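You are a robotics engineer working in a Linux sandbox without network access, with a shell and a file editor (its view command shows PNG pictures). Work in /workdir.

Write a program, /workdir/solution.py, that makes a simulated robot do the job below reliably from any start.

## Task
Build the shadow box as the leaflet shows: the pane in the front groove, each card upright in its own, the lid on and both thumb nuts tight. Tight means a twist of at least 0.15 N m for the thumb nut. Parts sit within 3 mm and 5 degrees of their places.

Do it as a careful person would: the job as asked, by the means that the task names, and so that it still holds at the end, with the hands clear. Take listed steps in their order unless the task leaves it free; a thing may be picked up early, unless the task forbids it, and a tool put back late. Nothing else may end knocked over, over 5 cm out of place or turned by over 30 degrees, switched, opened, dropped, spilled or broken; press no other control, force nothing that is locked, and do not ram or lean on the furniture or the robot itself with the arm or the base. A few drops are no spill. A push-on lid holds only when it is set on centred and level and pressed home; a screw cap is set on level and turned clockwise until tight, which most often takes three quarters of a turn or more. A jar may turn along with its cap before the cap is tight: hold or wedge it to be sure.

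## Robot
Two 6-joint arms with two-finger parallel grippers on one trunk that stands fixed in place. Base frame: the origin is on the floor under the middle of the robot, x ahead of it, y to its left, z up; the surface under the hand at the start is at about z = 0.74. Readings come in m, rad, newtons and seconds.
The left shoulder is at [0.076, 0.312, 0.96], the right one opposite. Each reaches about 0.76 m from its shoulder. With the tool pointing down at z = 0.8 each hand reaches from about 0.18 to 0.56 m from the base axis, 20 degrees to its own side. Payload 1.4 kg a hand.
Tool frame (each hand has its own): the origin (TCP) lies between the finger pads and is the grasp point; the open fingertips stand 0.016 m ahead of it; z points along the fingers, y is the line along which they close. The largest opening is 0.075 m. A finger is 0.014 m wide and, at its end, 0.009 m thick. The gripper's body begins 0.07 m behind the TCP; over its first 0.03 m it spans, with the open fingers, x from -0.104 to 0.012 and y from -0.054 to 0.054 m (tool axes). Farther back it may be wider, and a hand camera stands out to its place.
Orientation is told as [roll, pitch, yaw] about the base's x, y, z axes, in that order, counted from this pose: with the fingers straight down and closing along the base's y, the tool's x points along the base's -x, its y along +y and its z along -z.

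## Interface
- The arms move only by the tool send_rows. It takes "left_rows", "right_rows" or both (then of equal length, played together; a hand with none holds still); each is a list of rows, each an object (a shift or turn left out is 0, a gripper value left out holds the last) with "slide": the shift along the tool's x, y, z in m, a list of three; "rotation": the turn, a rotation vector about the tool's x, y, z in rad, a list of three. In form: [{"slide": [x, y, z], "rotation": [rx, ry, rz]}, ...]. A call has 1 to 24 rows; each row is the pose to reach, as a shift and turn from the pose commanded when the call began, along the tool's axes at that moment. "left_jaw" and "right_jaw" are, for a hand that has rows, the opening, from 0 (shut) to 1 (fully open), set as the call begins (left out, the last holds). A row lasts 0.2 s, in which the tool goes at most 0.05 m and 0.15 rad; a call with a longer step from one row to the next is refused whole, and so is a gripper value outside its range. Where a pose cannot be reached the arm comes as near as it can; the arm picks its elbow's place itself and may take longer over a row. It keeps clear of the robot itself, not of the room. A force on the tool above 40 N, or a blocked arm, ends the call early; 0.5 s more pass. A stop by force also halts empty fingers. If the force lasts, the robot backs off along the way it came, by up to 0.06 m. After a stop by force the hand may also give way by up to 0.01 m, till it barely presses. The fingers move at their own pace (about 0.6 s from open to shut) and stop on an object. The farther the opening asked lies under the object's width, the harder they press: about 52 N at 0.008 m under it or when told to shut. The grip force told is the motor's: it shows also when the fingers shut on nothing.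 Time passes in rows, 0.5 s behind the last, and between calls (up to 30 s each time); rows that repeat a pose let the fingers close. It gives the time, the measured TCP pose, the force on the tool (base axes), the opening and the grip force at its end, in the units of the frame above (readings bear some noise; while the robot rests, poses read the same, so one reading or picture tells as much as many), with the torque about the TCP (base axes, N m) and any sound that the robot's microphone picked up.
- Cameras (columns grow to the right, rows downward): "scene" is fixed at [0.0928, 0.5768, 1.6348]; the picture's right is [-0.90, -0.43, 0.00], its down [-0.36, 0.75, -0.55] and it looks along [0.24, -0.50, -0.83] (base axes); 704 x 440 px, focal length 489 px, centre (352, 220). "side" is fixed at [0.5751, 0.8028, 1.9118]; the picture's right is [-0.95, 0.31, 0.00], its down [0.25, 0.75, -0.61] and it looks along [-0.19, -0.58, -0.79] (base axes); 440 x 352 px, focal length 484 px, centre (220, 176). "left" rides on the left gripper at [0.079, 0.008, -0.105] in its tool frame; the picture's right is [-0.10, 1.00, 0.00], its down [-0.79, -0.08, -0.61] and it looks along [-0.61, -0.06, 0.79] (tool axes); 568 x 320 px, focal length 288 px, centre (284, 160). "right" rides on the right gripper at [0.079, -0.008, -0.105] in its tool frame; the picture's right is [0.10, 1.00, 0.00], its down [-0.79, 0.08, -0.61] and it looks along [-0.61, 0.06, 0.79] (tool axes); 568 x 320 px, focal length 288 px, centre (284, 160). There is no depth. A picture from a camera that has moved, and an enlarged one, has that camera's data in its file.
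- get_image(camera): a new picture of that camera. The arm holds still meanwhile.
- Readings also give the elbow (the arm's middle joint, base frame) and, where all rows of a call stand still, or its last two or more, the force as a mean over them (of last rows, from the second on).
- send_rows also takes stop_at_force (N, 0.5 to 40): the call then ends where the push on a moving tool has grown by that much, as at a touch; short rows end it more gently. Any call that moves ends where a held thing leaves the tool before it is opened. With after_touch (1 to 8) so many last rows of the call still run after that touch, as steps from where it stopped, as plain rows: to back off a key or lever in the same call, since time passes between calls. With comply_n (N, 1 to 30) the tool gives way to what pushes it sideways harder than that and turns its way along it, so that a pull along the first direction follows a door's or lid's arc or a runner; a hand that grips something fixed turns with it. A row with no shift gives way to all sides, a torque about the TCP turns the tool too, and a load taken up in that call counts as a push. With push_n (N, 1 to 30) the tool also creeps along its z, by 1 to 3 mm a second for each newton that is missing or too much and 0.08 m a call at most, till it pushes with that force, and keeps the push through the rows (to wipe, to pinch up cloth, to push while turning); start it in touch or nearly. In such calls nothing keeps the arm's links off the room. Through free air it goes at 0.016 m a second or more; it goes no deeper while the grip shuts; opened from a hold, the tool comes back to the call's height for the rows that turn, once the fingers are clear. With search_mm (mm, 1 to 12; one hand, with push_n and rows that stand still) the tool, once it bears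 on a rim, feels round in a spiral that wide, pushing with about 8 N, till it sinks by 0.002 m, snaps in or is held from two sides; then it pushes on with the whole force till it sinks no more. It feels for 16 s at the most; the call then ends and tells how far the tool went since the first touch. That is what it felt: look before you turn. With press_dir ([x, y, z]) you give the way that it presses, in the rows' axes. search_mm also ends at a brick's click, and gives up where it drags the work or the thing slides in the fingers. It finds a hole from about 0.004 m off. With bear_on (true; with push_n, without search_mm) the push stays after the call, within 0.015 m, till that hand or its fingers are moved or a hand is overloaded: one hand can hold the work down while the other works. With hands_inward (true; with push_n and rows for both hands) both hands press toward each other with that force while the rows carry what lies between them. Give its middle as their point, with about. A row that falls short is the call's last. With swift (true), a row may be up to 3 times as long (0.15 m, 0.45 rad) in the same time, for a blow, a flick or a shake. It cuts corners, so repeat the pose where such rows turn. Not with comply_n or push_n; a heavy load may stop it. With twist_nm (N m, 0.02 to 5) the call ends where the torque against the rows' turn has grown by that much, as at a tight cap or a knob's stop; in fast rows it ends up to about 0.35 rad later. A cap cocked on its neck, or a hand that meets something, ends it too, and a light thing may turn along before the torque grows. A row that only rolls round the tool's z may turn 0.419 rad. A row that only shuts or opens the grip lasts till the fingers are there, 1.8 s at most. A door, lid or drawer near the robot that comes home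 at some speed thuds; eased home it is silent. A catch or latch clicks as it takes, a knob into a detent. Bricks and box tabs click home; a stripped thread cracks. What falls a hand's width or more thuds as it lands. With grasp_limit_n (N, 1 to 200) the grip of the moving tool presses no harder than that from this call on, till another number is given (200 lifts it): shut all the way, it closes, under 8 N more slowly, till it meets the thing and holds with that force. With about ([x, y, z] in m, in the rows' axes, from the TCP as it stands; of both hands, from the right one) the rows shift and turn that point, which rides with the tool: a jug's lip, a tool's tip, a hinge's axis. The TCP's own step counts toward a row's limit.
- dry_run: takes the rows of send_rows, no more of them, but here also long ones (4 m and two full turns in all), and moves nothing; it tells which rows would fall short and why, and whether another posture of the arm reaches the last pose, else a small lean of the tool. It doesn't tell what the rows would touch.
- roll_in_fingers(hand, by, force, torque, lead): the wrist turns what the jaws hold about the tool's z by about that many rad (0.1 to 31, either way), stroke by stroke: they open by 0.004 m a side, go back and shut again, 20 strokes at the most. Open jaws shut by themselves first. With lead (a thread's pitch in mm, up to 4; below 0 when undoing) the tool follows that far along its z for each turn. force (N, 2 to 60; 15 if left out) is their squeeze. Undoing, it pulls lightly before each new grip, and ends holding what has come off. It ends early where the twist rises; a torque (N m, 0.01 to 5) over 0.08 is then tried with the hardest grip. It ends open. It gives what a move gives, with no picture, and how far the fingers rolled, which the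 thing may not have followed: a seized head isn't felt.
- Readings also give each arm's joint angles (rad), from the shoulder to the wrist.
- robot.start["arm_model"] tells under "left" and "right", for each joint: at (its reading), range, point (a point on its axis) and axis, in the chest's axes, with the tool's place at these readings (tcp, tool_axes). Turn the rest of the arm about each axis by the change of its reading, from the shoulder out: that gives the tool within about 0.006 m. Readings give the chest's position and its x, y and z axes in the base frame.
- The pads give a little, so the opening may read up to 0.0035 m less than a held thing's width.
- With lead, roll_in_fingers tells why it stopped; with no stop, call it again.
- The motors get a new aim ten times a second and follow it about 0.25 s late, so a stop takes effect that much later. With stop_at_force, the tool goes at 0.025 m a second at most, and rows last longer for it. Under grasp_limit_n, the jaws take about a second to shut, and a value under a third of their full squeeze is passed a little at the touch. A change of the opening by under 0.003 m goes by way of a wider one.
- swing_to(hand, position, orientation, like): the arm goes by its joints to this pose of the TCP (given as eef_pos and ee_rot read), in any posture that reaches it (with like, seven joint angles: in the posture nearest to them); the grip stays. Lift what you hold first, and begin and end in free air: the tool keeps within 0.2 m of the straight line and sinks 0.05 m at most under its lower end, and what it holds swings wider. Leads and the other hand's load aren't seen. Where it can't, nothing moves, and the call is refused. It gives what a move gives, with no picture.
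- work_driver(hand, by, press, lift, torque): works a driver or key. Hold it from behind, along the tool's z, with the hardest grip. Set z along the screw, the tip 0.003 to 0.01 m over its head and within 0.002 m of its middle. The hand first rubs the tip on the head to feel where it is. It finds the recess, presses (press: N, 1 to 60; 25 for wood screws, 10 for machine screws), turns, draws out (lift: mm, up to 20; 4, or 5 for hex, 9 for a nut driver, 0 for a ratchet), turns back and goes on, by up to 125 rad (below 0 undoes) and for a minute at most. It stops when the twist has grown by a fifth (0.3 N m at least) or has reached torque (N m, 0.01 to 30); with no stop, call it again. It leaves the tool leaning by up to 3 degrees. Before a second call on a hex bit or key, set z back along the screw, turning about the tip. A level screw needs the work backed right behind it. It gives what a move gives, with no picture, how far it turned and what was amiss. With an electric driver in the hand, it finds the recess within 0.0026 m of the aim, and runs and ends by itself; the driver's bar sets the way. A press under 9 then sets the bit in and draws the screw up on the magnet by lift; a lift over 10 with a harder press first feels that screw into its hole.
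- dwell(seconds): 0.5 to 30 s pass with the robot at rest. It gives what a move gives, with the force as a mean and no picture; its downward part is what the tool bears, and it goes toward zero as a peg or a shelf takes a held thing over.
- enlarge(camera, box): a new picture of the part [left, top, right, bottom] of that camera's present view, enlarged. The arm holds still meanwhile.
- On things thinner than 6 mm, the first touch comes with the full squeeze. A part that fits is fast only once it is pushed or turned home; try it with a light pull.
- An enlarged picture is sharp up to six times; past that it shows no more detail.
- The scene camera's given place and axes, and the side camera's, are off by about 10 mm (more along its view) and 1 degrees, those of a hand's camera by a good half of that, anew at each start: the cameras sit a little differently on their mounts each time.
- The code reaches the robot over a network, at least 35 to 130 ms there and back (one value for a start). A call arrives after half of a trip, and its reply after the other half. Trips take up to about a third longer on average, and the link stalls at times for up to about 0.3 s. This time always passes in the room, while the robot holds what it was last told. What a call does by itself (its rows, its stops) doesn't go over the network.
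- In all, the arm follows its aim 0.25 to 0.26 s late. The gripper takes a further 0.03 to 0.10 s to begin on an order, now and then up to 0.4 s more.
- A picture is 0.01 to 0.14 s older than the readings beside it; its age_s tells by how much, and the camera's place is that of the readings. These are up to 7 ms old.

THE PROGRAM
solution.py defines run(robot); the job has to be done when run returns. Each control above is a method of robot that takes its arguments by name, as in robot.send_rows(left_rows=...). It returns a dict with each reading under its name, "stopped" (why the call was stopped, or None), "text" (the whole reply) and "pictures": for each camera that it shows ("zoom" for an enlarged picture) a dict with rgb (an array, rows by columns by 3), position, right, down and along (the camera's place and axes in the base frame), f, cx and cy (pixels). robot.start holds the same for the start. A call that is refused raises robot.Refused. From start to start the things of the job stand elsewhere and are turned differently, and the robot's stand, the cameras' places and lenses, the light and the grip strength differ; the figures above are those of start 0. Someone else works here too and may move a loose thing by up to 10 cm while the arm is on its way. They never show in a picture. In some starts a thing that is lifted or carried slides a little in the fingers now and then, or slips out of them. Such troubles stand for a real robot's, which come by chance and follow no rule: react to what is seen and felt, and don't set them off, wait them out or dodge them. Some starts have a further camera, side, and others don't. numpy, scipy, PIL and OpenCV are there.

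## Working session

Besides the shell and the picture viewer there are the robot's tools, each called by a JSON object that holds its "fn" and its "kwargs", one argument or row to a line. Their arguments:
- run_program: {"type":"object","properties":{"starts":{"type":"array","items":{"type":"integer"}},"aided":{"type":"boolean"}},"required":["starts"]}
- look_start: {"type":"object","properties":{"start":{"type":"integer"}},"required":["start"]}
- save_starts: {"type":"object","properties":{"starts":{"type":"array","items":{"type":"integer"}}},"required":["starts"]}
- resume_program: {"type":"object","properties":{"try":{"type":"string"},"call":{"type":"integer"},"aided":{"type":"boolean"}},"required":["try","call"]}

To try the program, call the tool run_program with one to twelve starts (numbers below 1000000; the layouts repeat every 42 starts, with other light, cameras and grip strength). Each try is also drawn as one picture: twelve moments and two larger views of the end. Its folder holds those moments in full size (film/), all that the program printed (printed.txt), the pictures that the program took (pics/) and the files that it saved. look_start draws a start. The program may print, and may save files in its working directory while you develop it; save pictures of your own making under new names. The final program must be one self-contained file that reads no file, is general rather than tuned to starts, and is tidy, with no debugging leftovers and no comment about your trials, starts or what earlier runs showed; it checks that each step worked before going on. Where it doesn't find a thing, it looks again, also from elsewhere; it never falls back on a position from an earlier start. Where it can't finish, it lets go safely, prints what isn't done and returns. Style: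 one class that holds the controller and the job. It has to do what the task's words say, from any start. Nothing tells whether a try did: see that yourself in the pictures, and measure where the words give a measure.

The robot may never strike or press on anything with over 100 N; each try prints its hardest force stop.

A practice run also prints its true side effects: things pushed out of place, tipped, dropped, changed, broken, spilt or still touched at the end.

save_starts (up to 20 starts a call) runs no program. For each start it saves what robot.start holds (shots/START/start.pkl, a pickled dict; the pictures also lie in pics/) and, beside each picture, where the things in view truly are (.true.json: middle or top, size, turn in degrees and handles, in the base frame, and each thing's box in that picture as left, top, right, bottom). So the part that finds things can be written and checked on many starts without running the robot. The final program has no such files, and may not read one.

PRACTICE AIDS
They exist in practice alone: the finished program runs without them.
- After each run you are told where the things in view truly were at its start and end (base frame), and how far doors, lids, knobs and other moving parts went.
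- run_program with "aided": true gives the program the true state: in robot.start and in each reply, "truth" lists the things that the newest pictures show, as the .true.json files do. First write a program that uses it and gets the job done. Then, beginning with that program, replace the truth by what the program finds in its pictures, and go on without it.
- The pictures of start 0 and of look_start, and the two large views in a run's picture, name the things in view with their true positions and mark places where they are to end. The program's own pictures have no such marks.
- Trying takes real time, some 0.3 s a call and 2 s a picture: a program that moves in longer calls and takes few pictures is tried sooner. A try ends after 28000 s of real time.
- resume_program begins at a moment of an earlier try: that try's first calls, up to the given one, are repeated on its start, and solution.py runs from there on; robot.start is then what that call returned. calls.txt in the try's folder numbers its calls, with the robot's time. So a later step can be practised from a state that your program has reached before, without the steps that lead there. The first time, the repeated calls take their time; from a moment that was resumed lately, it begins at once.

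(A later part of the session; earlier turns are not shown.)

```bash
cd /workdir && cat src/g_motion.py src/h_sight.py
```

```text
# ---------------------------------------------------------------- the controller and the job

EASY, AMPLE = 0.12, 0.25
HOVER = 0.055
LIFT = shift(z=np.array([0, 0.032]))
UPRIGHT = np.array([30 * MM, 30 * MM, 3 * MM, 0.8 * DEG, 0.8 * DEG, 10 * DEG])
BETWEEN_HANDS = np.array([3 * MM] * 3 + [1 * DEG] * 3)
IN_FINGERS = np.array([6 * MM, 0.4 * MM, 6 * MM, 0.7 * DEG, 6 * DEG, 0.7 * DEG])
ON_SEAT = np.array([1.5 * MM, 1.5 * MM, 8 * MM, 1.5 * DEG, 3 * DEG, 1 * DEG])
ANY_WAY = np.array([20 * MM] * 3 + [5 * DEG] * 3)
# Where a hand looks over the table from: ahead, to its own side (m), its lean backward and its turn inward (degrees).
OVERVIEWS = ((0.2, 0.2, 7, 0), (0.36, 0.2, -3, 0), (0.28, 0.3, 0, 70), (0.3, 0.12, 0, -60), (0.2, 0.1, 3, 0))


class Stuck(Exception):
    """A step that cannot be done as things stand."""


class Slipped(Stuck):
    """A thing has left the fingers."""

    def __init__(self, hand, name):
        super().__init__(f'the {name} slipped out of the {hand} hand')
        self.hand, self.name = hand, name


class ShadowBoxBuilder:
    def __init__(self, robot):
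        self.robot = robot
        self.now = robot.start
        self.offsets = {hand: np.zeros(6) for hand in SIDE}
        self.aim = {hand: self.joints(hand) for hand in SIDE}
        self.sag = {hand: np.zeros(6) for hand in SIDE}
        self.gains = {name: white_balance(picture) for name, picture in robot.start['pictures'].items()}
        self.mount = {hand: inverse(self.tool(hand)) @ camera_pose(robot.start['pictures'][hand]) for hand in SIDE}
        self.things, self.homes, self.taken, self.done = {}, {}, {}, []
        self.table_edge = self.watched = self.mismatch = None
        self.room = [slab((-1, 2), (-2, 2), (0, TABLE)), slab((-0.2, 0.16), (-0.43, 0.43), (0, 0.865)),
                     slab((-0.2, 0.0), (-0.06, 0.06), (0, 2))]
        self.unseen = [slab((0, 2), (-2, 2), (0, 0.89)), slab((0.61, 2), (-2, 2), (0, 1.03)),
                       slab((-1, 2), (-2, -0.44), (0, 2))]

    # ------------------------------------------------------------ where things are

    def put(self, name, pose, on=None, shape=None):
        """Notes a thing's pose, and the thing or hand that it rides on."""
        shape = shape or (self.things[name].shape if name in self.things else SHAPES[name])
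        self.things[name] = SimpleNamespace(shape=shape, on=on, offset=step_pose(step_between(self.pose(on), pose)))

    def pose(self, name):
        if name is None:
            return SAME
        if name in SIDE:
            return self.tool(name)
        return self.pose(self.things[name].on) @ self.things[name].offset

    def family(self, name):
        """A thing and all that rides on it."""
        riders = [rider for other, thing in self.things.items() if thing.on == name for rider in self.family(other)]
        return riders if name in SIDE else [name] + riders

    def free_hands(self):
        return [hand for hand in SIDE if not self.family(hand)]

    def parts(self, name):
        back = inverse(self.pose(name))
        return [(self.things[part].shape, back @ self.pose(part)) for part in self.family(name)]

    def placed(self, without=()):
        return [(thing.shape, self.pose(name)) for name, thing in self.things.items() if name not in without]

    def fixtures(self):
        """Blocks round the table, the trunk, the wall and the leaflet."""
        blocks = self.room + self.unseen
        if 'leaflet' in self.things:
            board = self.pose('leaflet') @ turn(x=-20 * DEG)
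            blocks.append((board, np.array([-0.26, -0.01, 0]), np.array([0.26, 0.2, 0.29])))
        return blocks

    def obstacles(self, without=()):
        """Blocks round the fixtures (the table comes first) and the things, but for those named."""
        return self.fixtures() + blocks_of(self.placed([*without, 'leaflet']))

    # ------------------------------------------------------------ moving

    def joints(self, hand):
        return np.delete(self.now[hand + '_joint angles'], 2) + self.offsets[hand]

    def tool(self, hand):
        return link_poses(hand, self.joints(hand))[2]

    def opening(self, hand):
        return max(self.now[hand + '_grip_width'], 0.0)

    def arm(self, hand):
        return arm_parts(hand, self.joints(hand), self.opening(hand))

    def reach(self, hand, tools):
        """Joint angles for tool poses, and the room that the motors have left there."""
        joints, room = joints_for(hand, tools)
        motors = joints - self.offsets[hand]
        return joints, np.minimum(room + 0.05, np.minimum(motors - JOINT_LOW, JOINT_HIGH - motors).min(-1))

    def space(self, hand, opening=None, without=(), also=()):
        """A function that tells the clearance of this arm and its load at given joint angles."""
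        blocks = self.obstacles([*without, *self.family(hand)]) + list(also)
        blocks += padded(blocks_of(self.arm(OTHER[hand])))
        opening, load = self.opening(hand) if opening is None else opening, self.parts(hand)
        return lambda joints: clearance(arm_balls(hand, joints, opening, load), blocks)

    def play(self, hand, path, opening=None, **options):
        """Commands the arm along motor angles, one row for each. False if it was stopped."""
        motors = within_range(path)
        if opening is not None:
            options[hand + '_jaw'] = float(np.clip(opening / WIDEST, 0, 1))
        for first in range(0, len(motors), 24):
            origin = link_poses(hand, self.aim[hand])[2]
            steps = [step_between(origin, pose) for pose in link_poses(hand, motors[first:first + 24])[2]]
            options[hand + '_rows'] = [{'slide': s[:3].tolist(), 'rotation': s[3:].tolist()} for s in steps]
            try:
                self.now = self.robot.send_rows(**options)
            except self.robot.Refused:
                return False
            self.aim[hand] = motors[first:first + 24][-1]
            stopped = self.now['stopped'] or 'out of reach' in self.now['text']
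            if stopped or 'push_n' in options:
                self.aim[hand] = self.joints(hand) - self.offsets[hand]
            if self.family(hand) and ('left the tool' in self.now['text'] or self.opening(hand) < 0.7 * MM):
                name = self.family(hand)[0]
                self.put(name, self.pose(name))
                raise Slipped(hand, name)
            if stopped:
                return False
        self.sag[hand] += 0.35 * (self.aim[hand] + self.offsets[hand] - self.joints(hand) - self.sag[hand])
        return True

    def paced(self, hand, path, step):
        """Motor angles that take the soft arm along a dense path in joint space, in rows no longer than the step."""
        path = path - self.offsets[hand] + self.sag[hand]
        path = within_range(path + np.linspace(1, 0, len(path))[:, None] ** 2 * (self.aim[hand] - path[0]))
        tools = link_poses(hand, path)[2]
        moves = inverse(tools[:-1]) @ tools[1:]
        lengths = np.maximum(np.linalg.norm(moves[:, :3, 3], axis=1) / step,
                             Rotation.from_matrix(moves[:, :3, :3]).magnitude() / min(0.125, 5 * step))
        way = np.r_[0, np.cumsum(lengths + 1e-9)]
        marks = np.linspace(0, way[-1], 1 + int(np.ceil(way[-1])))[1:]
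        return np.array([np.interp(marks, way, column) for column in path.T]).T

    def slide(self, hand, goal, step=0.015, **options):
        """Moves the tool straight to the goal."""
        path = joints_for(hand, along(self.tool(hand), goal, np.linspace(0, 1, 30)))[0]
        return self.play(hand, self.paced(hand, path, step), **options)

    def settle(self, hand, goal, within=1.5 * MM):
        """Corrects the aim till the soft arm rests at the goal."""
        for _ in range(4):
            distance, angle = gap(self.tool(hand), goal)
            if distance < within and angle < 7 * within:
                break
            if not self.slide(hand, goal):
                return False
        return True

    def route(self, hand, joints, opening=None, wanted=0.03):
        """A dense way through joint space to these angles, and whether it is free."""
        space = self.space(hand, max(opening or 0, self.opening(hand)))
        corners = find_route(self.joints(hand), joints, space, wanted)
        path = np.vstack([joint_line(a, b, 0.004) for a, b in zip(corners, corners[1:])])
        room = space(path)
        return path, room.min() > min(room[0], room[-1], 0.012) - 0.003

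    def travel(self, hand, goal, opening=None, step=0.035):
        """Takes the arm through free space to the tool pose. Where it is stopped, it backs off and gives a wider berth."""
        joints, room = self.reach(hand, goal)
        for wanted in (0.03, 0.055, 0.08) if room > -0.05 else ():
            path = self.route(hand, joints, opening, wanted)[0]
            if self.play(hand, self.paced(hand, path, step), opening) or gap(self.tool(hand), goal)[0] < 0.02:
                return True
            back = path[joint_way(path, self.joints(hand)).argmin()::-1][:15]
            if len(back) < 4 or not self.play(hand, self.paced(hand, back, 0.015)):
                self.rise(hand, 0.03)
        return False

    def raised(self, hand, tool, height):
        """The tool pose lifted straight up, as far toward that height as the arm reaches."""
        goals = shift(z=np.linspace(0, height, 25)) @ tool
        room = self.reach(hand, goals)[1]
        return goals[np.flatnonzero(room >= min(0.06, room[0]))[-1]]

    def rise(self, hand, height, **options):
        return self.slide(hand, self.raised(hand, self.tool(hand), height), **options)

    def feel_down(self, hand):
        """Bears down on a rim and feels round till what is held sinks in."""
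        self.play(hand, [self.aim[hand]] * 6, push_n=8, search_mm=4, press_dir=(-self.tool(hand)[2, :3]).tolist())

    def set_jaws(self, hand, opening, **options):
        self.play(hand, [self.aim[hand]] * 3, opening, **options)

    def keep_out(self, hand, postures):
        """Blocks round the arm and its load at these joint angles."""
        parts = [part for joints in postures for part in arm_parts(hand, joints, 0.04)]
        parts += [(shape, tool @ offset) for tool in link_poses(hand, postures)[2] for shape, offset in self.parts(hand)]
        return padded([(pose, shape.low, shape.high) for shape, pose in parts])

    def park(self, hand, keep_out=()):
        """Draws the arm back to its own side, as clear of these blocks as can be."""
        postures = PARKS + self.offsets[hand]
        free = np.minimum(self.space(hand, WIDEST, also=keep_out)(postures), 0.05)
        room = np.minimum(self.reach(hand, link_poses(hand, postures)[2])[1], 0.1)
        best = np.argmax(free + 0.3 * room - 0.02 * joint_way(postures, self.joints(hand)))
        self.travel(hand, link_poses(hand, postures[best])[2], None if self.family(hand) else WIDEST)

    def make_way(self, hand, tools):
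        """Parks the other arm if it is near the way that this one has to take through these tool poses."""
        other, stops = OTHER[hand], np.vstack([self.joints(hand), joints_for(hand, np.array(tools))[0]])
        keep_out = self.keep_out(hand, np.vstack([joint_line(a, b, 0.07)[1:] for a, b in zip(stops, stops[1:])]))
        if clearance(arm_balls(other, self.joints(other), WIDEST), keep_out) < 0.025:
            self.park(other, keep_out)

    # ------------------------------------------------------------ seeing

    def lens(self, hand):
        """The hand's camera in the tool's frame."""
        return make_lens(self.robot.start['pictures'][hand], self.mount[hand])

    def framed(self, hand, tools, marks):
        """For each pose of the open hand, the share of the marks that its camera shows past the fingers."""
        lens, points = self.lens(hand), apply(inverse(tools), marks).reshape(-1, 3)
        shown = in_frame(lens, project(lens, points))
        for shape, pose in [(ARM[2][1], SAME), *fingers(WIDEST)]:
            shown &= ~hidden_by(shape, pose, lens.pose[:3, 3], points)
        return shown.reshape(len(tools), -1).mean(1)

    def look(self, hand, around=None):
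        """A view from the hand's camera, enlarged to just show the points, if any are given."""
        lens, scale = self.lens(hand), 1.0
        pose, size = self.tool(hand) @ lens.pose, lens.size
        if around is not None:
            pixels = np.clip(project(lens, apply(inverse(self.tool(hand)), around)), 0, size)
            scale = max(((np.ptp(pixels, axis=0) + 24) / size).max(), 0.2)
        if scale > 0.85:
            reply = self.robot.get_image(camera=hand)
        else:
            corner = np.clip((pixels.min(0) + pixels.max(0) - size * scale) / 2, 0, size * (1 - scale))
            reply = self.robot.enlarge(camera=hand, box=np.r_[corner, corner + size * scale].tolist())
        view = make_view(*reply['pictures'].values(), pose, self.gains[hand])
        view.hand, view.motors, view.opening = hand, self.joints(hand) - self.offsets[hand], self.opening(hand)
        view.arms = [self.arm(hand)[2]] + self.arm(hand)[-2:] + self.arm(OTHER[hand])
        view.blockers = view.arms
        return view

    def corners(self, *names):
        return np.vstack([apply(self.pose(name), np.vstack(self.things[name].shape.solids)) for name in names])

    def find(self, name, views, guesses, sigma=UPRIGHT, tries=3, parts=None):
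        """The best fit of a thing and its riders to the views, begun at the likeliest of the guesses."""
        parts = parts or self.parts(name)
        parts = [part for part in parts if part[0].opaque] or parts
        for view in views:
            view.blockers = view.arms + [(TRUNK, SAME)] + self.placed(self.family(name))
        starts = likely_poses(views, parts, guesses, tries) if len(guesses) > tries and parts[0][0].opaque else guesses
        if not len(starts):
            return fit([], parts, guesses[0], sigma)
        pixel = np.median([np.linalg.norm(starts[0][:3, 3] - view.pose[:3, 3]) / view.f for view in views])
        first = np.clip((20 if sigma is ANY_WAY else 8) * MM / pixel, 6, 24)
        reaches = (*np.geomspace(first, 4, 3 + (first > 12)).round(), 3, 2)
        return best_of(fit(views, parts, start, sigma, reaches, level(start) if sigma is UPRIGHT else start)
                       for start in starts)

    def viewpoints(self, hand, target, also=(), wanted=0.04):
        """Free and reachable poses from which the hand's camera sees the point just past the fingers."""
        low, high = (0, 12 * DEG, 0.24, -90 * DEG, -22 * DEG), (360 * DEG, 68 * DEG, 0.54, 90 * DEG, 22 * DEG)
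        bearing, slant, distance, roll, pan = np.random.default_rng(0).uniform(low, high, (40000, 5)).T
        sight = turn(z=bearing + np.pi / 2) @ turn(x=np.pi - slant)
        cameras = shift(*target) @ sight @ shift(z=-distance) @ turn(z=roll) @ turn(x=-14 * DEG, y=pan)
        tools = cameras @ inverse(self.mount[hand])
        joints, room = self.reach(hand, tools)
        good = np.flatnonzero((room > 0.1) & (tools[:, 2, 2] < -0.4) & (joints[:, 1] > -1.0))
        free = self.space(hand, WIDEST, also=also)(joints[good])
        good = good[free >= min(wanted, np.sort(free)[-30:].min(initial=wanted).clip(0.02))][:1200]
        odd = np.square(pan / (22 * DEG)) + 3 * np.maximum(tools[:, 2, 2] + 0.7, 0) + np.maximum(abs(joints[:, 0] - 0.3) - 1, 0)
        return SimpleNamespace(tools=tools[good], joints=joints[good], sight=sight[good, :3, 2],
                               distance=distance[good], odd=odd[good])

    def look_from(self, hand, tool, around=None):
        self.travel(hand, tool, None if self.family(hand) else WIDEST)
        self.play(hand, [self.aim[hand]])
        return self.look(hand, around)

    def look_round(self, hand, target, count, farthest=0.46):
        """So many views of a point, from postures of the arm that differ as much as can be."""
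        self.park(OTHER[hand])
        options = self.viewpoints(hand, target)
        plain = np.argsort(options.odd + 10 * np.maximum(options.distance - farthest, 0))[:250]
        features = np.c_[options.joints * [1, 1, 1, 1, 1.5, 0.6], options.sight][plain]
        chosen = sorted(plain[spread_out(features, count + 1)[1:]], key=lambda k: options.joints[k, 5])
        return [self.look_from(hand, options.tools[index]) for index in chosen]

    def overview(self, hand, place):
        x, y, lean, inward = place
        return self.look_from(hand, standing(x, -y * SIDE[hand], inward * DEG * SIDE[hand], 1.0) @ DOWN @ turn(y=lean * DEG))

    def table_poses(self, step=8 * MM, turns=np.arange(0, 360, 10) * DEG):
        return standing(*grid(np.arange(0.14, 0.66, step), np.arange(-0.54, 0.38, step), turns).T)

    def poses_near(self, pose, radius, step, turns):
        x, y, yaw = grid(*[np.arange(-radius, radius + step / 2, step)] * 2, turns).T
        return shift(x, y) @ pose @ turn(z=yaw)

    # ------------------------------------------------------------ calibration and survey

    def calibrate_mount(self, hand, views):
        """Finds how the camera sits on the hand from where it shows the open fingers."""
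        own = [SimpleNamespace(**{**vars(view), 'pose': self.mount[hand], 'blockers': [(ARM[2][1], SAME)]})
               for view in views if view.hand == hand]
        parts = fingers(own[0].opening)
        start = likely_poses(own, parts, shift(*grid(*[np.arange(-15, 16, 2) * MM] * 3).T), 1)[0]
        found = fit(own, parts, start, [10 * MM] * 3 + [0.15 * DEG] * 3, (14, 9, 6, 4, 4), SAME)
        if found.share < 0.3:
            raise Stuck(f'the {hand} camera does not show the fingers')
        self.mount[hand] = inverse(found.pose) @ self.mount[hand]

    def aim_views(self, views):
        """Gives views the camera poses that follow from the calibration."""
        for view in views:
            joints = view.motors + self.offsets[view.hand]
            view.pose = link_poses(view.hand, joints)[2] @ self.mount[view.hand]
            view.arms = view.arms[3:]
            own = arm_parts(view.hand, joints, view.opening)
            view.arms = [own[2]] + own[-2:] + view.arms

    def calibrate_joints(self, views, radius):
        """Finds each joint's offset, and the box, such that all views agree on where the box stands."""
        box, corners = self.pose('box'), grid((-0.089, 0.089), (-0.056, 0.056), (0, BOX_TOP * MM))
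        guesses = self.poses_near(box, radius, radius / 8, np.arange(-8, 9, 4) * DEG)
        fits = [(view, best_of([self.find('box', [view], guesses, ANY_WAY, 2), self.find('box', [view], [box], ANY_WAY)]))
                for view in views]
        seen = [(view, project(view, apply(found.pose, corners))) for view, found in fits
                if found.share > 0.42 and found.count > 60]
        prior = np.r_[np.tile([0.8, 0.6, 0.6, 1.6, 1.5, 2.5], 2) * DEG, np.tile([0.6 * MM] * 3 + [0.25 * DEG] * 3, 2)]

        def unpack(x):
            offsets, mounts = (x[:24] * prior).reshape(2, 2, 6)
            return (dict(zip(SIDE, offsets)), {hand: self.mount[hand] @ step_pose(m) for hand, m in zip(SIDE, mounts)},
                    box @ standing(x[24] * MM, x[25] * MM, x[26] * DEG, 0))

        def misses(x):
            offsets, mounts, pose = unpack(x)
            errors = []
            for view, pixels in seen:
                camera = link_poses(view.hand, view.motors + offsets[view.hand])[2] @ mounts[view.hand]
                errors.append(project(SimpleNamespace(pose=camera, f=view.f, centre=view.centre),
                                      apply(pose, corners)) - pixels)
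            return np.reshape(errors, (-1, 16))

        x, weights = np.zeros(27), np.ones(len(seen))
        for scale in (8, 4, 2, 1.5):
            x = least_squares(lambda y: np.r_[(misses(y) * weights[:, None]).ravel(), y[:24], y[24:] / 50], x).x
            errors = np.sqrt(np.mean(misses(x) ** 2, axis=1))
            weights = 1 / (1 + (errors / scale) ** 2)
        self.offsets, self.mount, box = unpack(x)
        self.put('box', box)
        self.aim_views(views)
        return [view for (view, _), error in zip(seen, errors) if error < 2]

    def find_box(self, views):
        """A first idea of where the box stands, before the arms are calibrated."""
        parts = [(SHAPES['box'], SAME), (SHAPES['studs'], SAME)]
        best = (0, None)
        for guess in likely_poses(views, parts[:1], self.table_poses(12 * MM, np.arange(0, 360, 15) * DEG), 6):
            near = self.poses_near(guess, 0.04, 8 * MM, np.arange(-10, 11, 5) * DEG)
            fits = [self.find('box', [view], near, ANY_WAY, 1, parts) for view in views]
            found = max(fits, key=lambda f: f.count * f.share ** 2)
            if found.share > 0.45:
                best = max(best, (sum(f.count * f.share ** 2 for f in fits), found.pose), key=lambda pair: pair[0])
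        if best[1] is not None:
            self.put('box', level(best[1]))
            self.put('studs', self.pose('box'), 'box')

    def calibrate(self):
        """Looks at the box from many postures of each arm. Gives the views."""
        views = [self.overview(hand, OVERVIEWS[0]) for hand in SIDE]
        for place in OVERVIEWS[1:]:
            views += [self.overview(hand, place) for hand in SIDE]
            for hand in SIDE:
                self.calibrate_mount(hand, views)
            self.aim_views(views)
            self.find_box(views)
            if 'box' in self.things:
                break
        else:
            raise Stuck('the box was not found')
        for _ in range(3):
            for hand in SIDE:
                views += self.look_round(hand, apply(self.pose('box'), [0, 0, 0.07]), 5)
            self.calibrate_joints(views, 0.048)
            either_way = [self.find('box', views, [pose], BETWEEN_HANDS) for pose in self.pose('box') @ FACINGS]
            self.put('box', level(best_of(either_way).pose))
            agreeing = [view.hand for view in self.calibrate_joints(views, 0.008)]
            if min(agreeing.count(hand) for hand in SIDE) >= 4:
                return views
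        raise Stuck('the arms could not be calibrated on the box')

    def mat_edge(self, views, strips):
        """The index of the last of these rows of points that lies on the mat."""
        mat, seen = np.zeros(len(strips)), np.full(len(strips), 3.0)
        for view in views:
            pixels = project(view, strips)
            sight = in_frame(view, pixels) * (1 - sample(covered(view, view.arms + self.placed()), pixels))
            mat += (likeness(MAT, sample(view.image, pixels)) * sight).sum(1)
            seen += sight.sum(1)
        return np.argmax(np.cumsum(mat / seen - 0.25))

    def find_room(self, views):
        """Finds the table's near edge, the wall beyond the mat's right edge, and the leaflet."""
        xs, ys = np.arange(0.28, 0.05, -0.01), np.arange(-0.38, -0.8, -0.01)
        across = grid(xs, np.arange(-0.35, 0.25, 0.02), (TABLE,)).reshape(len(xs), -1, 3)
        lengthwise = grid(np.arange(0.25, 0.56, 0.02), ys, (TABLE,)).reshape(-1, len(ys), 3).swapaxes(0, 1)
        self.table_edge = xs[self.mat_edge(views, across)]
        self.unseen = [slab((-1, 2), (-2, min(ys[self.mat_edge(views, lengthwise)] - 0.01, -0.435)), (0, 2))]
        guesses = grid(np.arange(0.54, 0.8, 0.008), np.arange(-0.35, 0.3, 0.015), np.arange(-105, -74, 3) * DEG)
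        for view in views:
            view.blockers = view.arms + self.placed()
        leaflet = likely_poses(views, [(SHAPES['leaflet'], SAME)], standing(*guesses.T), 1)
        if leaflet:
            self.put('leaflet', leaflet[0])
        else:
            self.unseen.append(slab((0.68, 2), (-2, 2), (0, 1.03)))

    def seek(self, name, views):
        """Seeks a thing on the table, clear of the others: round its last place if it had one, else everywhere."""
        step, new = (4 if name in NUTS else 8) * MM, name not in self.things
        if new:
            shape, sheets = SHAPES[name.split()[-1]], HOLDERS.get(name, ())
            parts = [(shape, SAME)] + [(SHAPES[sheet], slot) for sheet, slot in zip(sheets, IN_SLOTS)]
            guesses = self.table_poses(step, np.arange(0, TURNS.get(name, 360), 9) * DEG)
        else:
            parts, turns = self.parts(name), np.arange(-63, 64, 9) * (name not in NUTS)
            guesses = self.poses_near(level(self.pose(name)), 0.136, step, np.unique(turns) * DEG)
        taken, middle = blocks_of(self.placed(self.family(name))), np.array([[0, 0, 0.003, 0.013]])
        found = self.find(name, views, guesses[clearance(moved_balls(guesses, middle), taken) > 0], parts=parts)
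        alone = best_of(self.find(name, [view], [found.pose], BETWEEN_HANDS, parts=parts) for view in views)
        if not trusted(alone) or colour_score(views, parts, found.pose[None])[0] < 0.2:
            return False
        if new or gap(found.pose, self.pose(name))[0] > 0.025:
            self.homes[name] = level(found.pose)
        self.put(name, found.pose, shape=parts[0][0])
        for sheet, slot in zip(HOLDERS.get(name, ()) * new, IN_SLOTS):
            self.put(sheet, found.pose @ slot, name)
        return True

    def refind(self, name, views):
        """The best fit of a thing that stands on the table, near where it is thought to be."""
        found = self.find(name, views, [self.pose(name)])
        if found.share < 0.45:
            near = self.poses_near(self.pose(name), 40 * MM, 4 * MM, np.arange(-9, 10, 3) * DEG * (name not in NUTS))
            return clearly_better(found, self.find(name, views, near, tries=2))
        return found

    def locate(self, name, views):
        """Corrects the pose of a thing that stands on the table. False if the views do not show it."""
        found = self.refind(name, views)
        if trusted(found):
            self.put(name, found.pose)
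        return trusted(found) or self.seek(name, views)

    def hunt(self, name):
        """Looks for a thing that has left its place, from one overview after another."""
        views = []
        for place in OVERVIEWS:
            views += [self.overview(hand, place) for hand in self.free_hands()]
            if self.seek(name, views):
                return
        raise Stuck(f'the {name} was not found again')

    def survey(self):
        """Calibrates the arms and finds everything."""
        views, missing = self.calibrate(), [*HOLDERS, 'lid', *NUTS]
        fresh = views[:4]
        for place in (*OVERVIEWS[2:], None):
            missing = [name for name in missing if not self.seek(name, views if name in NUTS else fresh)]
            if not missing:
                return self.find_room(views)
            if place:
                views += [self.overview(hand, place) for hand in SIDE]
                fresh += views[-2:]
        raise Stuck('not found: ' + ', '.join(missing))
```

```bash
cd /workdir && cat src/i_plan.py src/j_job.py
```

```text
    # ------------------------------------------------------------ planning

    def ease(self, hand, poses, moves, grips):
        """For each pose of a thing and each grip, the least room that the arm has, and leaves the other, in these moves."""
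        tools = [(poses @ move)[..., None, :, :] @ grips for move in moves]
        wrist = tools[-1][..., :2, :] @ inverse(WRIST_TO_TCP)[:, 3]
        apart = np.linalg.norm(wrist - shoulder(OTHER[hand])[:2, 3], axis=-1)
        return np.min([np.clip(2.5 * (apart - 0.27), 0.04, AMPLE), *(self.reach(hand, tool)[1] for tool in tools)], axis=0)

    def pick_merits(self, hand, name):
        """How well each grip suits for taking the thing when its turn has come, the box aside."""
        kind, pose = KINDS[name], self.pose(name)
        tools, trunk = pose @ kind.grips, self.room[1:2]
        joints = joints_for(hand, tools)[0]
        balls, as_read = (arm_balls(hand, angles, kind.opening) for angles in (joints, joints - self.offsets[hand]))
        things = blocks_of(self.placed(['leaflet', *self.family('box'), *STEPS[:STEPS.index(name) + 1]]))
        merits = np.min([self.ease(hand, pose, LIFT, kind.grips), 20 * clearance(balls, things),
                         10 * clearance(balls, self.fixtures()[2:]) - 0.04, 8 * clearance(as_read, trunk) + 0.05,
                         12 * clearance(as_read[:, -2 * len(FINGER_BALLS[1]):], trunk) - 0.09], axis=0)
        eyes = (shift(z=HOVER) @ tools @ self.mount[hand])[:, :3, 3]
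        return merits + 0.05 * in_sight(eyes, pose[None, :3, 3], trunk)

    def merits(self, hand, name, boxes, picks):
        """For each pose of the box, seat and grip: how well the hand can bring the thing to that seat."""
        kind, usable = KINDS[name], np.flatnonzero(picks > 0.02)
        balls = arm_balls(hand, joints_for(hand, self.pose(name) @ kind.grips[usable])[0], kind.opening)
        balls = balls[:, (balls[..., 2] - balls[..., 3] < TABLE + STUD_TOP * MM + 0.02).any(0)]
        apart = np.array([clearance(balls, [(box, *BOX_BOUNDS)]) for box in boxes])
        taking = np.minimum(picks[usable], 20 * apart + 0.05)
        seats = boxes[:, None] @ kind.seats
        if name in NUTS:
            by_tilt = self.ease(hand, seats, kind.moves, kind.grips[:len(NUT_TILTS)])
            placing = np.minimum(by_tilt, by_tilt[..., :1])[..., usable % len(NUT_TILTS)]
        else:
            placing = self.ease(hand, seats, kind.moves, kind.grips[usable])
        merits = np.full((len(boxes), len(kind.seats), len(picks)), -1.0, np.float32)
        merits[..., usable] = np.minimum(placing, taking[:, None]) - kind.awkward[usable]
        return merits

    def options(self, name):
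        """For each hand, seat and grip: how well the thing can be brought to its place as things stand."""
        return np.array([self.merits(hand, name, self.pose('box')[None], self.pick_merits(hand, name))[0] for hand in SIDE])

    def choose(self, name, failures):
        """The best hand and grip for a thing, and the seats open to it. A nut leaves the other one a stud that suits."""
        table, seats = self.options(name), KINDS[name].seats
        if name in NUTS:
            ends = seats[:, 0, 3] > 0
            if name == NUTS[0]:
                second = self.options(NUTS[1])
                end = max((False, True), key=lambda e: min(table[:, ends == e].max(), second[:, ends != e].max() + 0.02))
            else:
                end = self.things[NUTS[0]].offset[0, 3] < 0
            table, seats = table[:, ends == end], seats[ends == end]
        if table.max() < -0.05:
            raise Stuck(f'the {name} or its place is out of reach')
        for hand, grip in failures:
            table[list(SIDE).index(hand), :, [gap(grip, other)[1] < 0.1 for other in KINDS[name].grips]] -= 0.08
        hand, _, grip = np.unravel_index(table.argmax(), table.shape)
        return list(SIDE)[hand], KINDS[name].grips[grip], seats

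    def box_merits(self, boxes):
        """How well all that is still to be done can be done with the box at these poses."""
        tasks = {}
        for name in STEPS[len(self.done):]:
            picks = {hand: self.pick_merits(hand, name) for hand in SIDE}
            short = max(EASY + 0.05 - max(map(np.max, picks.values())), 0)
            best = np.max([self.merits(hand, name, boxes, picks[hand] + short).max(2) for hand in SIDE], axis=0)
            tasks[name] = best.reshape(len(boxes), 2, -1).max(2)
        nuts = [tasks.pop(name) for name in NUTS if name in tasks]
        merits = [task.max(1) for task in tasks.values()] + [np.minimum(nuts[0], nuts[-1][:, ::-1]).max(1)]
        return 0.8 * np.min(merits, axis=0) + 0.2 * np.mean(merits, axis=0)

    def holder_merits(self, name, poses):
        """How well the farthest sheet can be lifted from the holder at these poses."""
        sheet = [sheet for sheet in HOLDERS[name] if self.things[sheet].on == name][-1]
        kind, places = KINDS[sheet], poses @ self.things[sheet].offset
        return np.max([(self.ease(hand, places, LIFT, kind.grips) - kind.awkward).max(1) for hand in SIDE], axis=0) + 0.05

    def plan_shove(self, name, targets, merits_of):
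        """The hand, grip and target with which sliding a thing over the table gains the most; None if it gains nothing."""
        kind, start, blocks = KINDS[name], level(self.pose(name)), self.obstacles(self.family(name))[1:]
        points = np.vstack([apply(offset, shape.points) for shape, offset in self.parts(name)])
        outline = np.c_[points[spread_out(points * [1, 1, 0.2], 150)], np.zeros(150)]
        margin = min(12 * MM, clearance(moved_balls(start, outline), blocks) - 2 * MM)
        there = moved_balls(targets, outline)
        targets = targets[(clearance(there, blocks) > margin) & (there[..., 0].min(1) > self.table_edge - 0.01)]
        effort = np.linalg.norm(targets[:, :3, 3] - start[:3, 3], axis=1) + 0.06 * abs(wrap(yaw_of(targets) - yaw_of(start)))
        gains = merits_of(targets) - merits_of(start[None]) - 0.15 * effort
        for index in np.argsort(-gains)[:(gains > 0.01).sum()]:
            way = along(start, targets[index], np.linspace(0, 1, 12))
            if clearance(moved_balls(way, outline), blocks).min() < margin:
                continue
            options = []
            for hand in self.free_hands():
                merits = np.minimum(self.ease(hand, way, LIFT[:1], kind.grips).min(0),
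                                    self.ease(hand, start, LIFT, kind.grips)) - kind.awkward
                for grip in np.argsort(-merits)[:min((merits > 0.03).sum(), 6)]:
                    joints = joints_for(hand, way @ kind.grips[grip])[0]
                    if abs(np.diff(joints, axis=0)).max() < 0.5 and clearance(arm_balls(hand, joints, kind.opening), blocks).min() > 0.01:
                        options.append((merits[grip], hand, grip))
            if options:
                _, hand, grip = max(options)
                return hand, kind.grips[grip], targets[index]
        return None

    def plan_box(self):
        if not self.done and self.box_merits(self.pose('box')[None])[0] < EASY:
            places = grid(np.arange(0.26, 0.47, 0.02), np.arange(-0.18, 0.11, 0.02), np.arange(0, 360, 15) * DEG)
            return self.plan_shove('box', standing(*places.T), self.box_merits)
        return None

    def plan_holder(self, name):
        if self.family(name)[1:] and self.holder_merits(name, self.pose(name)[None])[0] < (0.03 if self.done else EASY):
            targets = self.poses_near(self.homes[name], 0.044, 5.5 * MM, np.linspace(-25, 25, 11) * DEG)
            targets = targets[np.linalg.norm(targets[:, :3, 3] - self.homes[name][:3, 3], axis=1) < 44.5 * MM]
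            return self.plan_shove(name, targets, lambda poses: self.holder_merits(name, poses))
        return None

    # ------------------------------------------------------------ taking and placing

    def approach(self, hand, name, grip):
        tool = self.pose(name) @ grip
        self.make_way(hand, [self.raised(hand, tool, 0.13), tool])
        return self.travel(hand, self.raised(hand, tool, HOVER), KINDS[name].opening)

    def grasp(self, hand, name, grip):
        """Looks at the thing from just above it, and grips it. False if the hand does not hold it then."""
        kind, stand, expected = KINDS[name], self.things[name].on or name, self.pose(name)
        if not self.approach(hand, name, grip):
            return False
        if not self.locate(stand, [self.look(hand)]):
            self.hunt(stand)
            if not (close(expected, self.pose(name)) and self.approach(hand, name, grip)):
                return False
        if not close(expected, self.pose(name)):
            return False
        goal = self.pose(name) @ grip
        self.settle(hand, shift(z=0.024) @ goal, 4 * MM)
        if self.slide(hand, goal, stop_at_force=12) and self.settle(hand, goal, 2 * MM):
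            self.set_jaws(hand, 0)
            if kind.widths[0] < self.opening(hand) < kind.widths[1]:
                off = step_between(self.tool(hand), goal) * [1, 0, 1, 0, 1, 0]
                self.put(name, self.tool(hand) @ step_pose(off) @ inverse(grip), hand)
                self.taken[hand] = SimpleNamespace(pose=self.pose(name), offset=self.things[name].offset)
                return True
            self.set_jaws(hand, kind.opening)
        self.rise(hand, HOVER)
        return False

    def release(self, hand, name, pose, on=None):
        """Lets go of the thing, which then lies at this pose, and lifts the hand off."""
        self.put(name, pose, on)
        self.set_jaws(hand, 16 * MM if name in SHEETS else KINDS[name].opening)
        self.rise(hand, 0.06)

    def shove(self, name, plan):
        """Slides the box or a holder over the table to where the plan wants it."""
        hand, grip, target = plan
        self.make_way(hand, [self.pose(name) @ grip, target @ grip])
        if not self.grasp(hand, name, grip):
            return
        lift = shift(z=12 * MM * (name == 'box'))
        self.slide(hand, lift @ self.tool(hand), 0.006)
        self.slide(hand, lift @ target @ grip, 0.008)
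        self.settle(hand, lift @ target @ grip, 3 * MM)
        self.slide(hand, inverse(lift) @ self.tool(hand), 0.006)
        self.release(hand, name, level(self.pose(name)))
        if not self.locate(name, [self.look(hand)]):
            self.hunt(name)

    def arrange(self):
        """Brings the far sheets and the box within easy reach."""
        for _ in range(4):
            plans = 0
            for name in (*HOLDERS, 'box'):
                plan = self.plan_box() if name == 'box' else self.plan_holder(name)
                if plan:
                    self.shove(name, plan)
                    plans += 1
            if not plans:
                return

    def best_seat(self, hand, name, seats):
        """The one of the seats that the hand reaches best as it holds the thing; at a nut it has to stand upright too."""
        grips = [inverse(self.things[name].offset)]
        if name in NUTS:
            grips.append(turn(z=yaw_of(grips[0] @ DOWN)) @ ON_NUT)
        rooms = [self.reach(hand, self.pose('box') @ seats @ move @ grip)[1] for move in KINDS[name].moves for grip in grips]
        return seats[np.min(rooms, axis=0).argmax()]

    def watch(self, hand, name, seat, anew=False):
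        """Sends the other hand to where its camera shows the box and the thing (anew: not where it is)."""
        other, tool = OTHER[hand], self.tool(hand)
        self.watched = self.mismatch = None
        marks = [apply(self.pose(part), sparse(self.things[part].shape.points, 16)) for part in (name, 'box')]
        lowest = joints_for(hand, self.over(name, seat, 0) if self.family(hand) else tool)[0]
        options = self.viewpoints(other, np.mean(marks, axis=(0, 1)), self.keep_out(hand, lowest[None]), 0.025)
        eyes = (options.tools @ self.mount[other])[:, :3, 3]
        seen = (in_sight(eyes, marks[0], blocks_of(self.arm(hand))) * self.framed(other, options.tools, marks[0])
                + in_sight(eyes, marks[1], blocks_of(arm_parts(hand, lowest, 0.02)) + self.room[1:2])
                * self.framed(other, options.tools, marks[1]))
        plain = in_sight(marks[0].mean(0) + 0.6 * options.sight, marks[0], self.fixtures()[-1:])
        facing = np.minimum(abs(options.sight @ tool[:3, :2]), (0, 0.6) if name in SHEETS else (0.55, 0.35)).sum(1)
        way = joint_way(options.joints, self.joints(other))
        merits = (1.5 * seen + facing + 0.75 * plain * (name in ('snow', 'pane')) - 2 * abs(options.distance - 0.33)
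                  - 0.3 * (way + options.odd) - anew * (way < 0.1))
        while np.isfinite(merits).any():
            best = merits.argmax()
            if self.route(other, options.joints[best], WIDEST)[1] and self.travel(other, options.tools[best], WIDEST):
                break
            merits[joint_way(options.joints, options.joints[best]) < 0.12] = -np.inf
        self.play(other, [self.aim[other]])

    def watched_box(self, view):
        """The box as the watching hand sees it, or as it saw it before more of it got hidden; None if it does not."""
        found, before = self.refind('box', [view]), self.watched
        if before and before.count > 1.4 * found.count and found.share > 0.2 and gap(before.pose, found.pose)[0] < 8 * MM:
            return before
        return found if trusted(found) else None

    def observe(self, hand, name):
        """Measures the box for this hand. Gives the views that show it, this hand's first, set to agree on it."""
        far, near = self.look(OTHER[hand], self.corners('box', name)), self.look(hand)
        self.watched = self.watched_box(far)
        guess, sigma = self.watched.pose if self.watched else self.pose('box'), BETWEEN_HANDS
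        if self.watched and self.mismatch is not None:
            guess, sigma = self.mismatch @ guess, BETWEEN_HANDS / 3
        near.box = self.find('box', [near], [guess], sigma)
        seen = trusted(near.box)
        if not seen:
            near.box = fit([], [], guess, sigma)
        self.put('box', near.box.pose)
        if not self.watched:
            return [near] * seen
        mismatch = near.box.pose @ inverse(self.watched.pose)
        if seen:
            self.mismatch = mismatch
        far.pose, far.box = mismatch @ far.pose, SimpleNamespace(pose=near.box.pose, firm=self.watched.firm)
        return [near, far]

    def gauge(self, hand, views):
        """The tool pose that the held thing seems to have in the views, however it has slid in the fingers."""
        tool, offset = self.tool(hand), self.things[self.family(hand)[0]].offset
        as_taken = tool @ self.taken[hand].offset @ inverse(offset)
        held = self.find(hand, views, [tool, as_taken][:1 + (gap(tool, as_taken)[0] > 3 * MM)], IN_FINGERS)
        if held.share < 0.4:
            x, z, angle = grid((-0.018, -0.006, 0.006, 0.018), (-0.005, 0.005, 0.015), np.arange(-24, 25, 8) * DEG).T
            return clearly_better(held, self.find(hand, views, tool @ shift(x, 0, z) @ turn(y=angle), IN_FINGERS, 6))
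        return held

    def align(self, hand, name):
        """Measures the box, and how the hand holds the thing. False if either is not seen."""
        views = self.observe(hand, name)
        held = views and self.gauge(hand, views)
        if not held or not trusted(held):
            return False
        box, tool = self.pose('box'), held.pose
        if len(views) == 2:
            near, far = views
            box, tool = reconcile((near.box, fit([near], self.parts(hand), tool, IN_FINGERS, (3, 2))),
                                  (far.box, fit([far], self.parts(hand), tool, BETWEEN_HANDS, (6, 4, 3, 2))))
        self.put('box', box)
        self.put(name, tool @ self.things[name].offset, hand)
        return True

    def misfit(self, name, seat):
        """How far the thing's lower corners are off its seat: sideways at most, and above it at least and at most."""
        shape = self.things[name].shape
        corners = grid(*zip(shape.low[:2], shape.high[:2]), (0,)) * (name not in NUTS)
        off = apply(inverse(self.pose('box') @ seat) @ self.pose(name), corners) - corners
        return SimpleNamespace(aside=np.hypot(off[:, 0], off[:, 1]).max(), low=off[:, 2].min(), high=off[:, 2].max())

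    def inspect(self, hand, name, seat, heights):
        """Measures how a thing that was let go sits in the box, given the heights (mm) at which it may be."""
        views = self.observe(hand, name)
        if views:
            fits = [self.find(name, views, [self.pose('box') @ seat @ shift(z=height * MM)], ON_SEAT) for height in heights]
            found = max(fits, key=lambda one: one.share + 0.06 * (one is fits[0]))
            if trusted(found):
                self.put(name, found.pose, 'box')
                return self.misfit(name, seat)
        return None

    def seated(self, hand, name, seat, heights):
        """Whether the thing is seen to sit on its seat; the other hand looks from elsewhere before it says no."""
        for anew in (False, True):
            if anew:
                self.watch(hand, name, seat, anew)
            off = self.inspect(hand, name, seat, heights)
            self.put(name, self.pose('box') @ seat, 'box')
            if off and off.aside < 3 * MM and off.high < 2.5 * MM:
                return True
        return False

    def over(self, name, seat, height):
        """The tool pose that holds the thing so many mm above its seat."""
        return self.pose('box') @ seat @ shift(z=height * MM) @ inverse(self.things[name].offset)

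    def fetch(self, name):
        """Picks the thing up. Gives the hand and the seats that are open to it."""
        failures = []
        for _ in range(6):
            self.arrange()
            hand, grip, seats = self.choose(name, failures)
            if self.grasp(hand, name, grip):
                self.rise(hand, 0.13)
                return hand, seats
            failures.append((hand, grip))
        raise Stuck(f'the {name} could not be picked up')

    def centre(self, hand, name, seat, height, leeway):
        """Brings the held thing to that height (mm) straight above its seat. False if that cannot be seen to be so."""
        for attempt in range(7):
            box = self.pose('box')
            if not self.align(hand, name) or not close(box, self.pose('box')):
                return False
            off = self.misfit(name, seat)
            if off.aside < (leeway + 0.15 * attempt) * MM and off.high < (height + 4) * MM:
                return True
            self.slide(hand, self.over(name, seat, height), 0.006, stop_at_force=12)
            self.settle(hand, self.over(name, seat, height), MM)
        return False

    def lower(self, hand, name, seat, height):
        return self.slide(hand, self.over(name, seat, height), 0.005, stop_at_force=12)

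    def set_down(self, name, lowering):
        """Fetches the thing and tries to lower it into place, backing off and looking anew after each miss."""
        hand, seats = self.fetch(name)
        clear = KINDS[name].moves[-1][2, 3]
        for attempt in range(6):
            seat = self.best_seat(hand, name, seats)
            hover = self.raised(hand, self.over(name, seat, clear / MM), 0.012)
            self.make_way(hand, [hover])
            if not self.travel(hand, hover, step=0.025):
                continue
            self.watch(hand, name, seat, attempt % 2 == 1)
            if lowering(hand, name, seat):
                return hand, seat
            self.rise(hand, max(clear - self.misfit(name, seat).low, 0.005), step=0.008)
            if not self.locate('box', [self.look(OTHER[hand])]):
                self.hunt('box')
        raise Stuck(f'the {name} does not go into its place')

    # ------------------------------------------------------------ the steps of the leaflet

    def lower_sheet(self, hand, name, seat):
        if not self.centre(hand, name, seat, 105, 2.0):
            return False
        for height in (88, 55):
            if not (self.lower(hand, name, seat, height) and self.align(hand, name)):
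                return False
            off = self.misfit(name, seat)
            if off.aside > 4.5 * MM or off.low > (height + 8) * MM:
                return False
        return self.lower(hand, name, seat, SHEET_DROP)

    def press_home(self, hand, name, grip):
        """Presses on a sheet's top with the shut fingers. True if it is felt to be down in its groove."""
        def tips_above(tool):
            return apply(inverse(self.pose(name)) @ tool, FINGERS[1].solids[0])[:, 2].min() - SHEET_HIGH * MM

        for _ in range(2):
            tool = self.pose(name) @ grip
            self.set_jaws(hand, 0)
            self.slide(hand, shift(z=-tips_above(tool) - 3 * MM) @ tool, 0.005, stop_at_force=10)
            height = tips_above(self.tool(hand))
            self.release(hand, name, self.pose(name), 'box')
            if height < 2.5 * MM:
                return True
        return False

    def insert(self, name):
        """Slides a sheet down its groove."""
        hand, seat = self.set_down(name, self.lower_sheet)
        grip = inverse(self.things[name].offset)
        self.release(hand, name, self.pose('box') @ seat, 'box')
        if not (self.seated(hand, name, seat, (0, 6, 12, 18)) or self.press_home(hand, name, grip)):
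            raise Stuck(f'the {name} does not sit in its groove')
        self.put(name, self.pose(name), 'box', SEATED[name])

    def lower_lid(self, hand, name, seat):
        if not self.centre(hand, name, seat, 21, 1.2):
            return False
        self.lower(hand, name, seat, 0)
        held = self.gauge(hand, [self.look(hand)])
        if trusted(held):
            self.put(name, held.pose @ self.things[name].offset, hand)
        return trusted(held) and self.misfit(name, seat).high < 11 * MM

    def put_lid_on(self, name):
        hand, seat = self.set_down(name, self.lower_lid)
        self.lower(hand, name, seat, -1)
        self.release(hand, name, self.pose('box') @ seat, 'box')
        if not self.seated(hand, name, seat, (0, 6)):
            raise Stuck('the lid does not lie on the box')

    def lower_nut(self, hand, name, seat):
        """Sets the nut on the stud, feeling for its tip if need be."""
        if not self.centre(hand, name, seat, 13, 1.2):
            return False
        self.lower(hand, name, seat, THREAD_START - 3)
        for feel in (False, True):
            if feel:
                self.feel_down(hand)
            if not self.align(hand, name):
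                return False
            off = self.misfit(name, seat)
            if off.aside < 2 * MM and off.low < (THREAD_START + 1.5) * MM:
                return True
        return False

    def plan_stroke(self, hand, seat):
        """The seat, turned to the middle of the angles through which the hand can turn the nut, and half their range."""
        angles = self.angle_on(hand, seat) + np.arange(-60, 61) * 0.05
        joints, room = self.reach(hand, self.round_stud(seat, angles))
        merits = np.minimum(room / 0.1, self.space(hand, NUT_JAWS, self.family('box'))(joints) / 0.02)
        best = 50 + merits[50:71].argmax()
        blocked = np.flatnonzero(merits < min(1, merits[best] - 0.2))
        low, high = blocked[blocked < best].max(initial=0) + 1, blocked[blocked > best].min(initial=120) - 1
        return seat @ turn(z=angles[(low + high) // 2]), min(high - low, 50) * 0.025

    def round_stud(self, seat, angles):
        return self.pose('box') @ seat @ turn(z=angles) @ ON_NUT

    def angle_on(self, hand, seat):
        return yaw_of(inverse(self.pose('box') @ seat) @ self.tool(hand) @ DOWN)

    def roll(self, hand, seat, end, **options):
        """Turns the hand about the stud to that angle. Gives the angle turned, and whether it was stopped."""
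        start = self.angle_on(hand, seat)
        path = joints_for(hand, self.round_stud(seat, np.linspace(start, end, 60)))[0]
        stopped = not self.play(hand, self.paced(hand, path, 0.025), **options)
        return start - self.angle_on(hand, seat), stopped

    def regrip(self, hand, name, seat, angle):
        """Lets go of the nut on its stud, turns the hand back to that angle and grips the nut again."""
        self.set_jaws(hand, NUT_JAWS)
        self.roll(hand, seat, angle)
        self.locate('box', [self.look(hand)])
        self.settle(hand, self.round_stud(seat, angle), 2 * MM)
        self.set_jaws(hand, 0)
        if not KINDS[name].widths[0] < self.opening(hand) < KINDS[name].widths[1]:
            raise Slipped(hand, name)

    def tighten(self, hand, seat, start):
        """Turns the gripped nut slowly, bearing down so that the box stays put. True if the twist is reached."""
        path = joints_for(hand, self.round_stud(seat, start - np.r_[np.zeros(6), np.arange(1, 19) * 0.03]))[0]
        self.play(hand, path - path[0] + self.aim[hand], push_n=15, twist_nm=0.42)
        return 'torque' in (self.now['stopped'] or '')

    def screw_on(self, name):
        """Sets a nut on its stud and turns it down stroke by stroke till it is tight."""
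        hand, seat = self.set_down(name, self.lower_nut)
        seat = seat @ turn(z=self.angle_on(hand, seat))
        self.park(OTHER[hand], self.keep_out(hand, joints_for(hand, self.round_stud(seat, np.linspace(-1.5, 1.5, 5)))[0]))
        stud = self.pose('box') @ seat
        self.slide(hand, stud @ turn(z=-0.6) @ inverse(stud) @ self.tool(hand))
        total, stopped = 0.6, False
        while total < 9 * 2 * np.pi:
            height = max(THREAD_START * MM - total / (2 * np.pi) * PITCH, 0)
            self.put(name, self.pose('box') @ seat @ shift(z=height), 'box')
            seat, half = self.plan_stroke(hand, seat)
            self.regrip(hand, name, seat, half)
            if stopped and self.tighten(hand, seat, half):
                break
            turned, stopped = self.roll(hand, seat, -half, twist_nm=0.2)
            total += max(turned, 0.5)
        else:
            raise Stuck(f'the {name} does not get tight')
        self.release(hand, name, self.pose('box') @ seat, 'box')
        self.watch(hand, name, seat)
        if not self.seated(hand, name, seat, (0, 5)):
            raise Stuck(f'the {name} is stuck above the lid')

    def recover(self, hand, name):
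        """Finds a thing that has slipped out of the hand: a sheet back in its slot, anything else on the table."""
        self.release(hand, name, level(self.pose(name)))
        if name not in SHEETS:
            return self.hunt(name)
        holder = next(holder for holder, sheets in HOLDERS.items() if name in sheets)
        self.put(name, self.pose(holder) @ IN_SLOTS[HOLDERS[holder].index(name)], holder)
        options = self.viewpoints(hand, apply(self.pose(name), [0, 0, 0.06]))
        view = self.look_from(hand, options.tools[np.argmin(options.odd + 3 * options.distance)])
        if not (self.locate(holder, [view]) and trusted(self.find(name, [view], [self.pose(name)], ON_SEAT))):
            raise Stuck(f'the {name} has fallen')

    def carry_out(self, name):
        """Does one step of the leaflet, anew if something slips out of a hand."""
        step = self.insert if name in SHEETS else self.screw_on if name in NUTS else self.put_lid_on
        for _ in range(4):
            try:
                return step(name)
            except Slipped as slip:
                self.recover(slip.hand, slip.name)
        raise Stuck(f'the {name} keeps slipping')

    def put_back(self, hand):
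        """Sets down what the hand holds where it was taken from."""
        name = self.family(hand)[0]
        place = self.taken[hand].pose @ inverse(self.things[name].offset)
        hover = self.raised(hand, place, 0.035)
        self.rise(hand, 0.1)
        self.make_way(hand, [hover])
        if self.travel(hand, hover):
            self.settle(hand, hover)
            if not self.slide(hand, place, 0.005, stop_at_force=8):
                self.feel_down(hand)
        else:
            self.slide(hand, shift(z=place[2, 3] - self.tool(hand)[2, 3]) @ self.tool(hand), 0.005, stop_at_force=8)
        self.release(hand, name, self.pose(name))

    def build(self):
        troubles = (Stuck, self.robot.Refused)
        try:
            self.survey()
            for name in STEPS[len(self.done):]:
                self.carry_out(name)
                self.done.append(name)
        except troubles as trouble:
            print(f'Stopped: {trouble}. Not done: {", ".join(STEPS[len(self.done):])}.')
        for hand in SIDE:
            with suppress(*troubles):
                if self.family(hand):
                    self.put_back(hand)
                self.park(hand)
```

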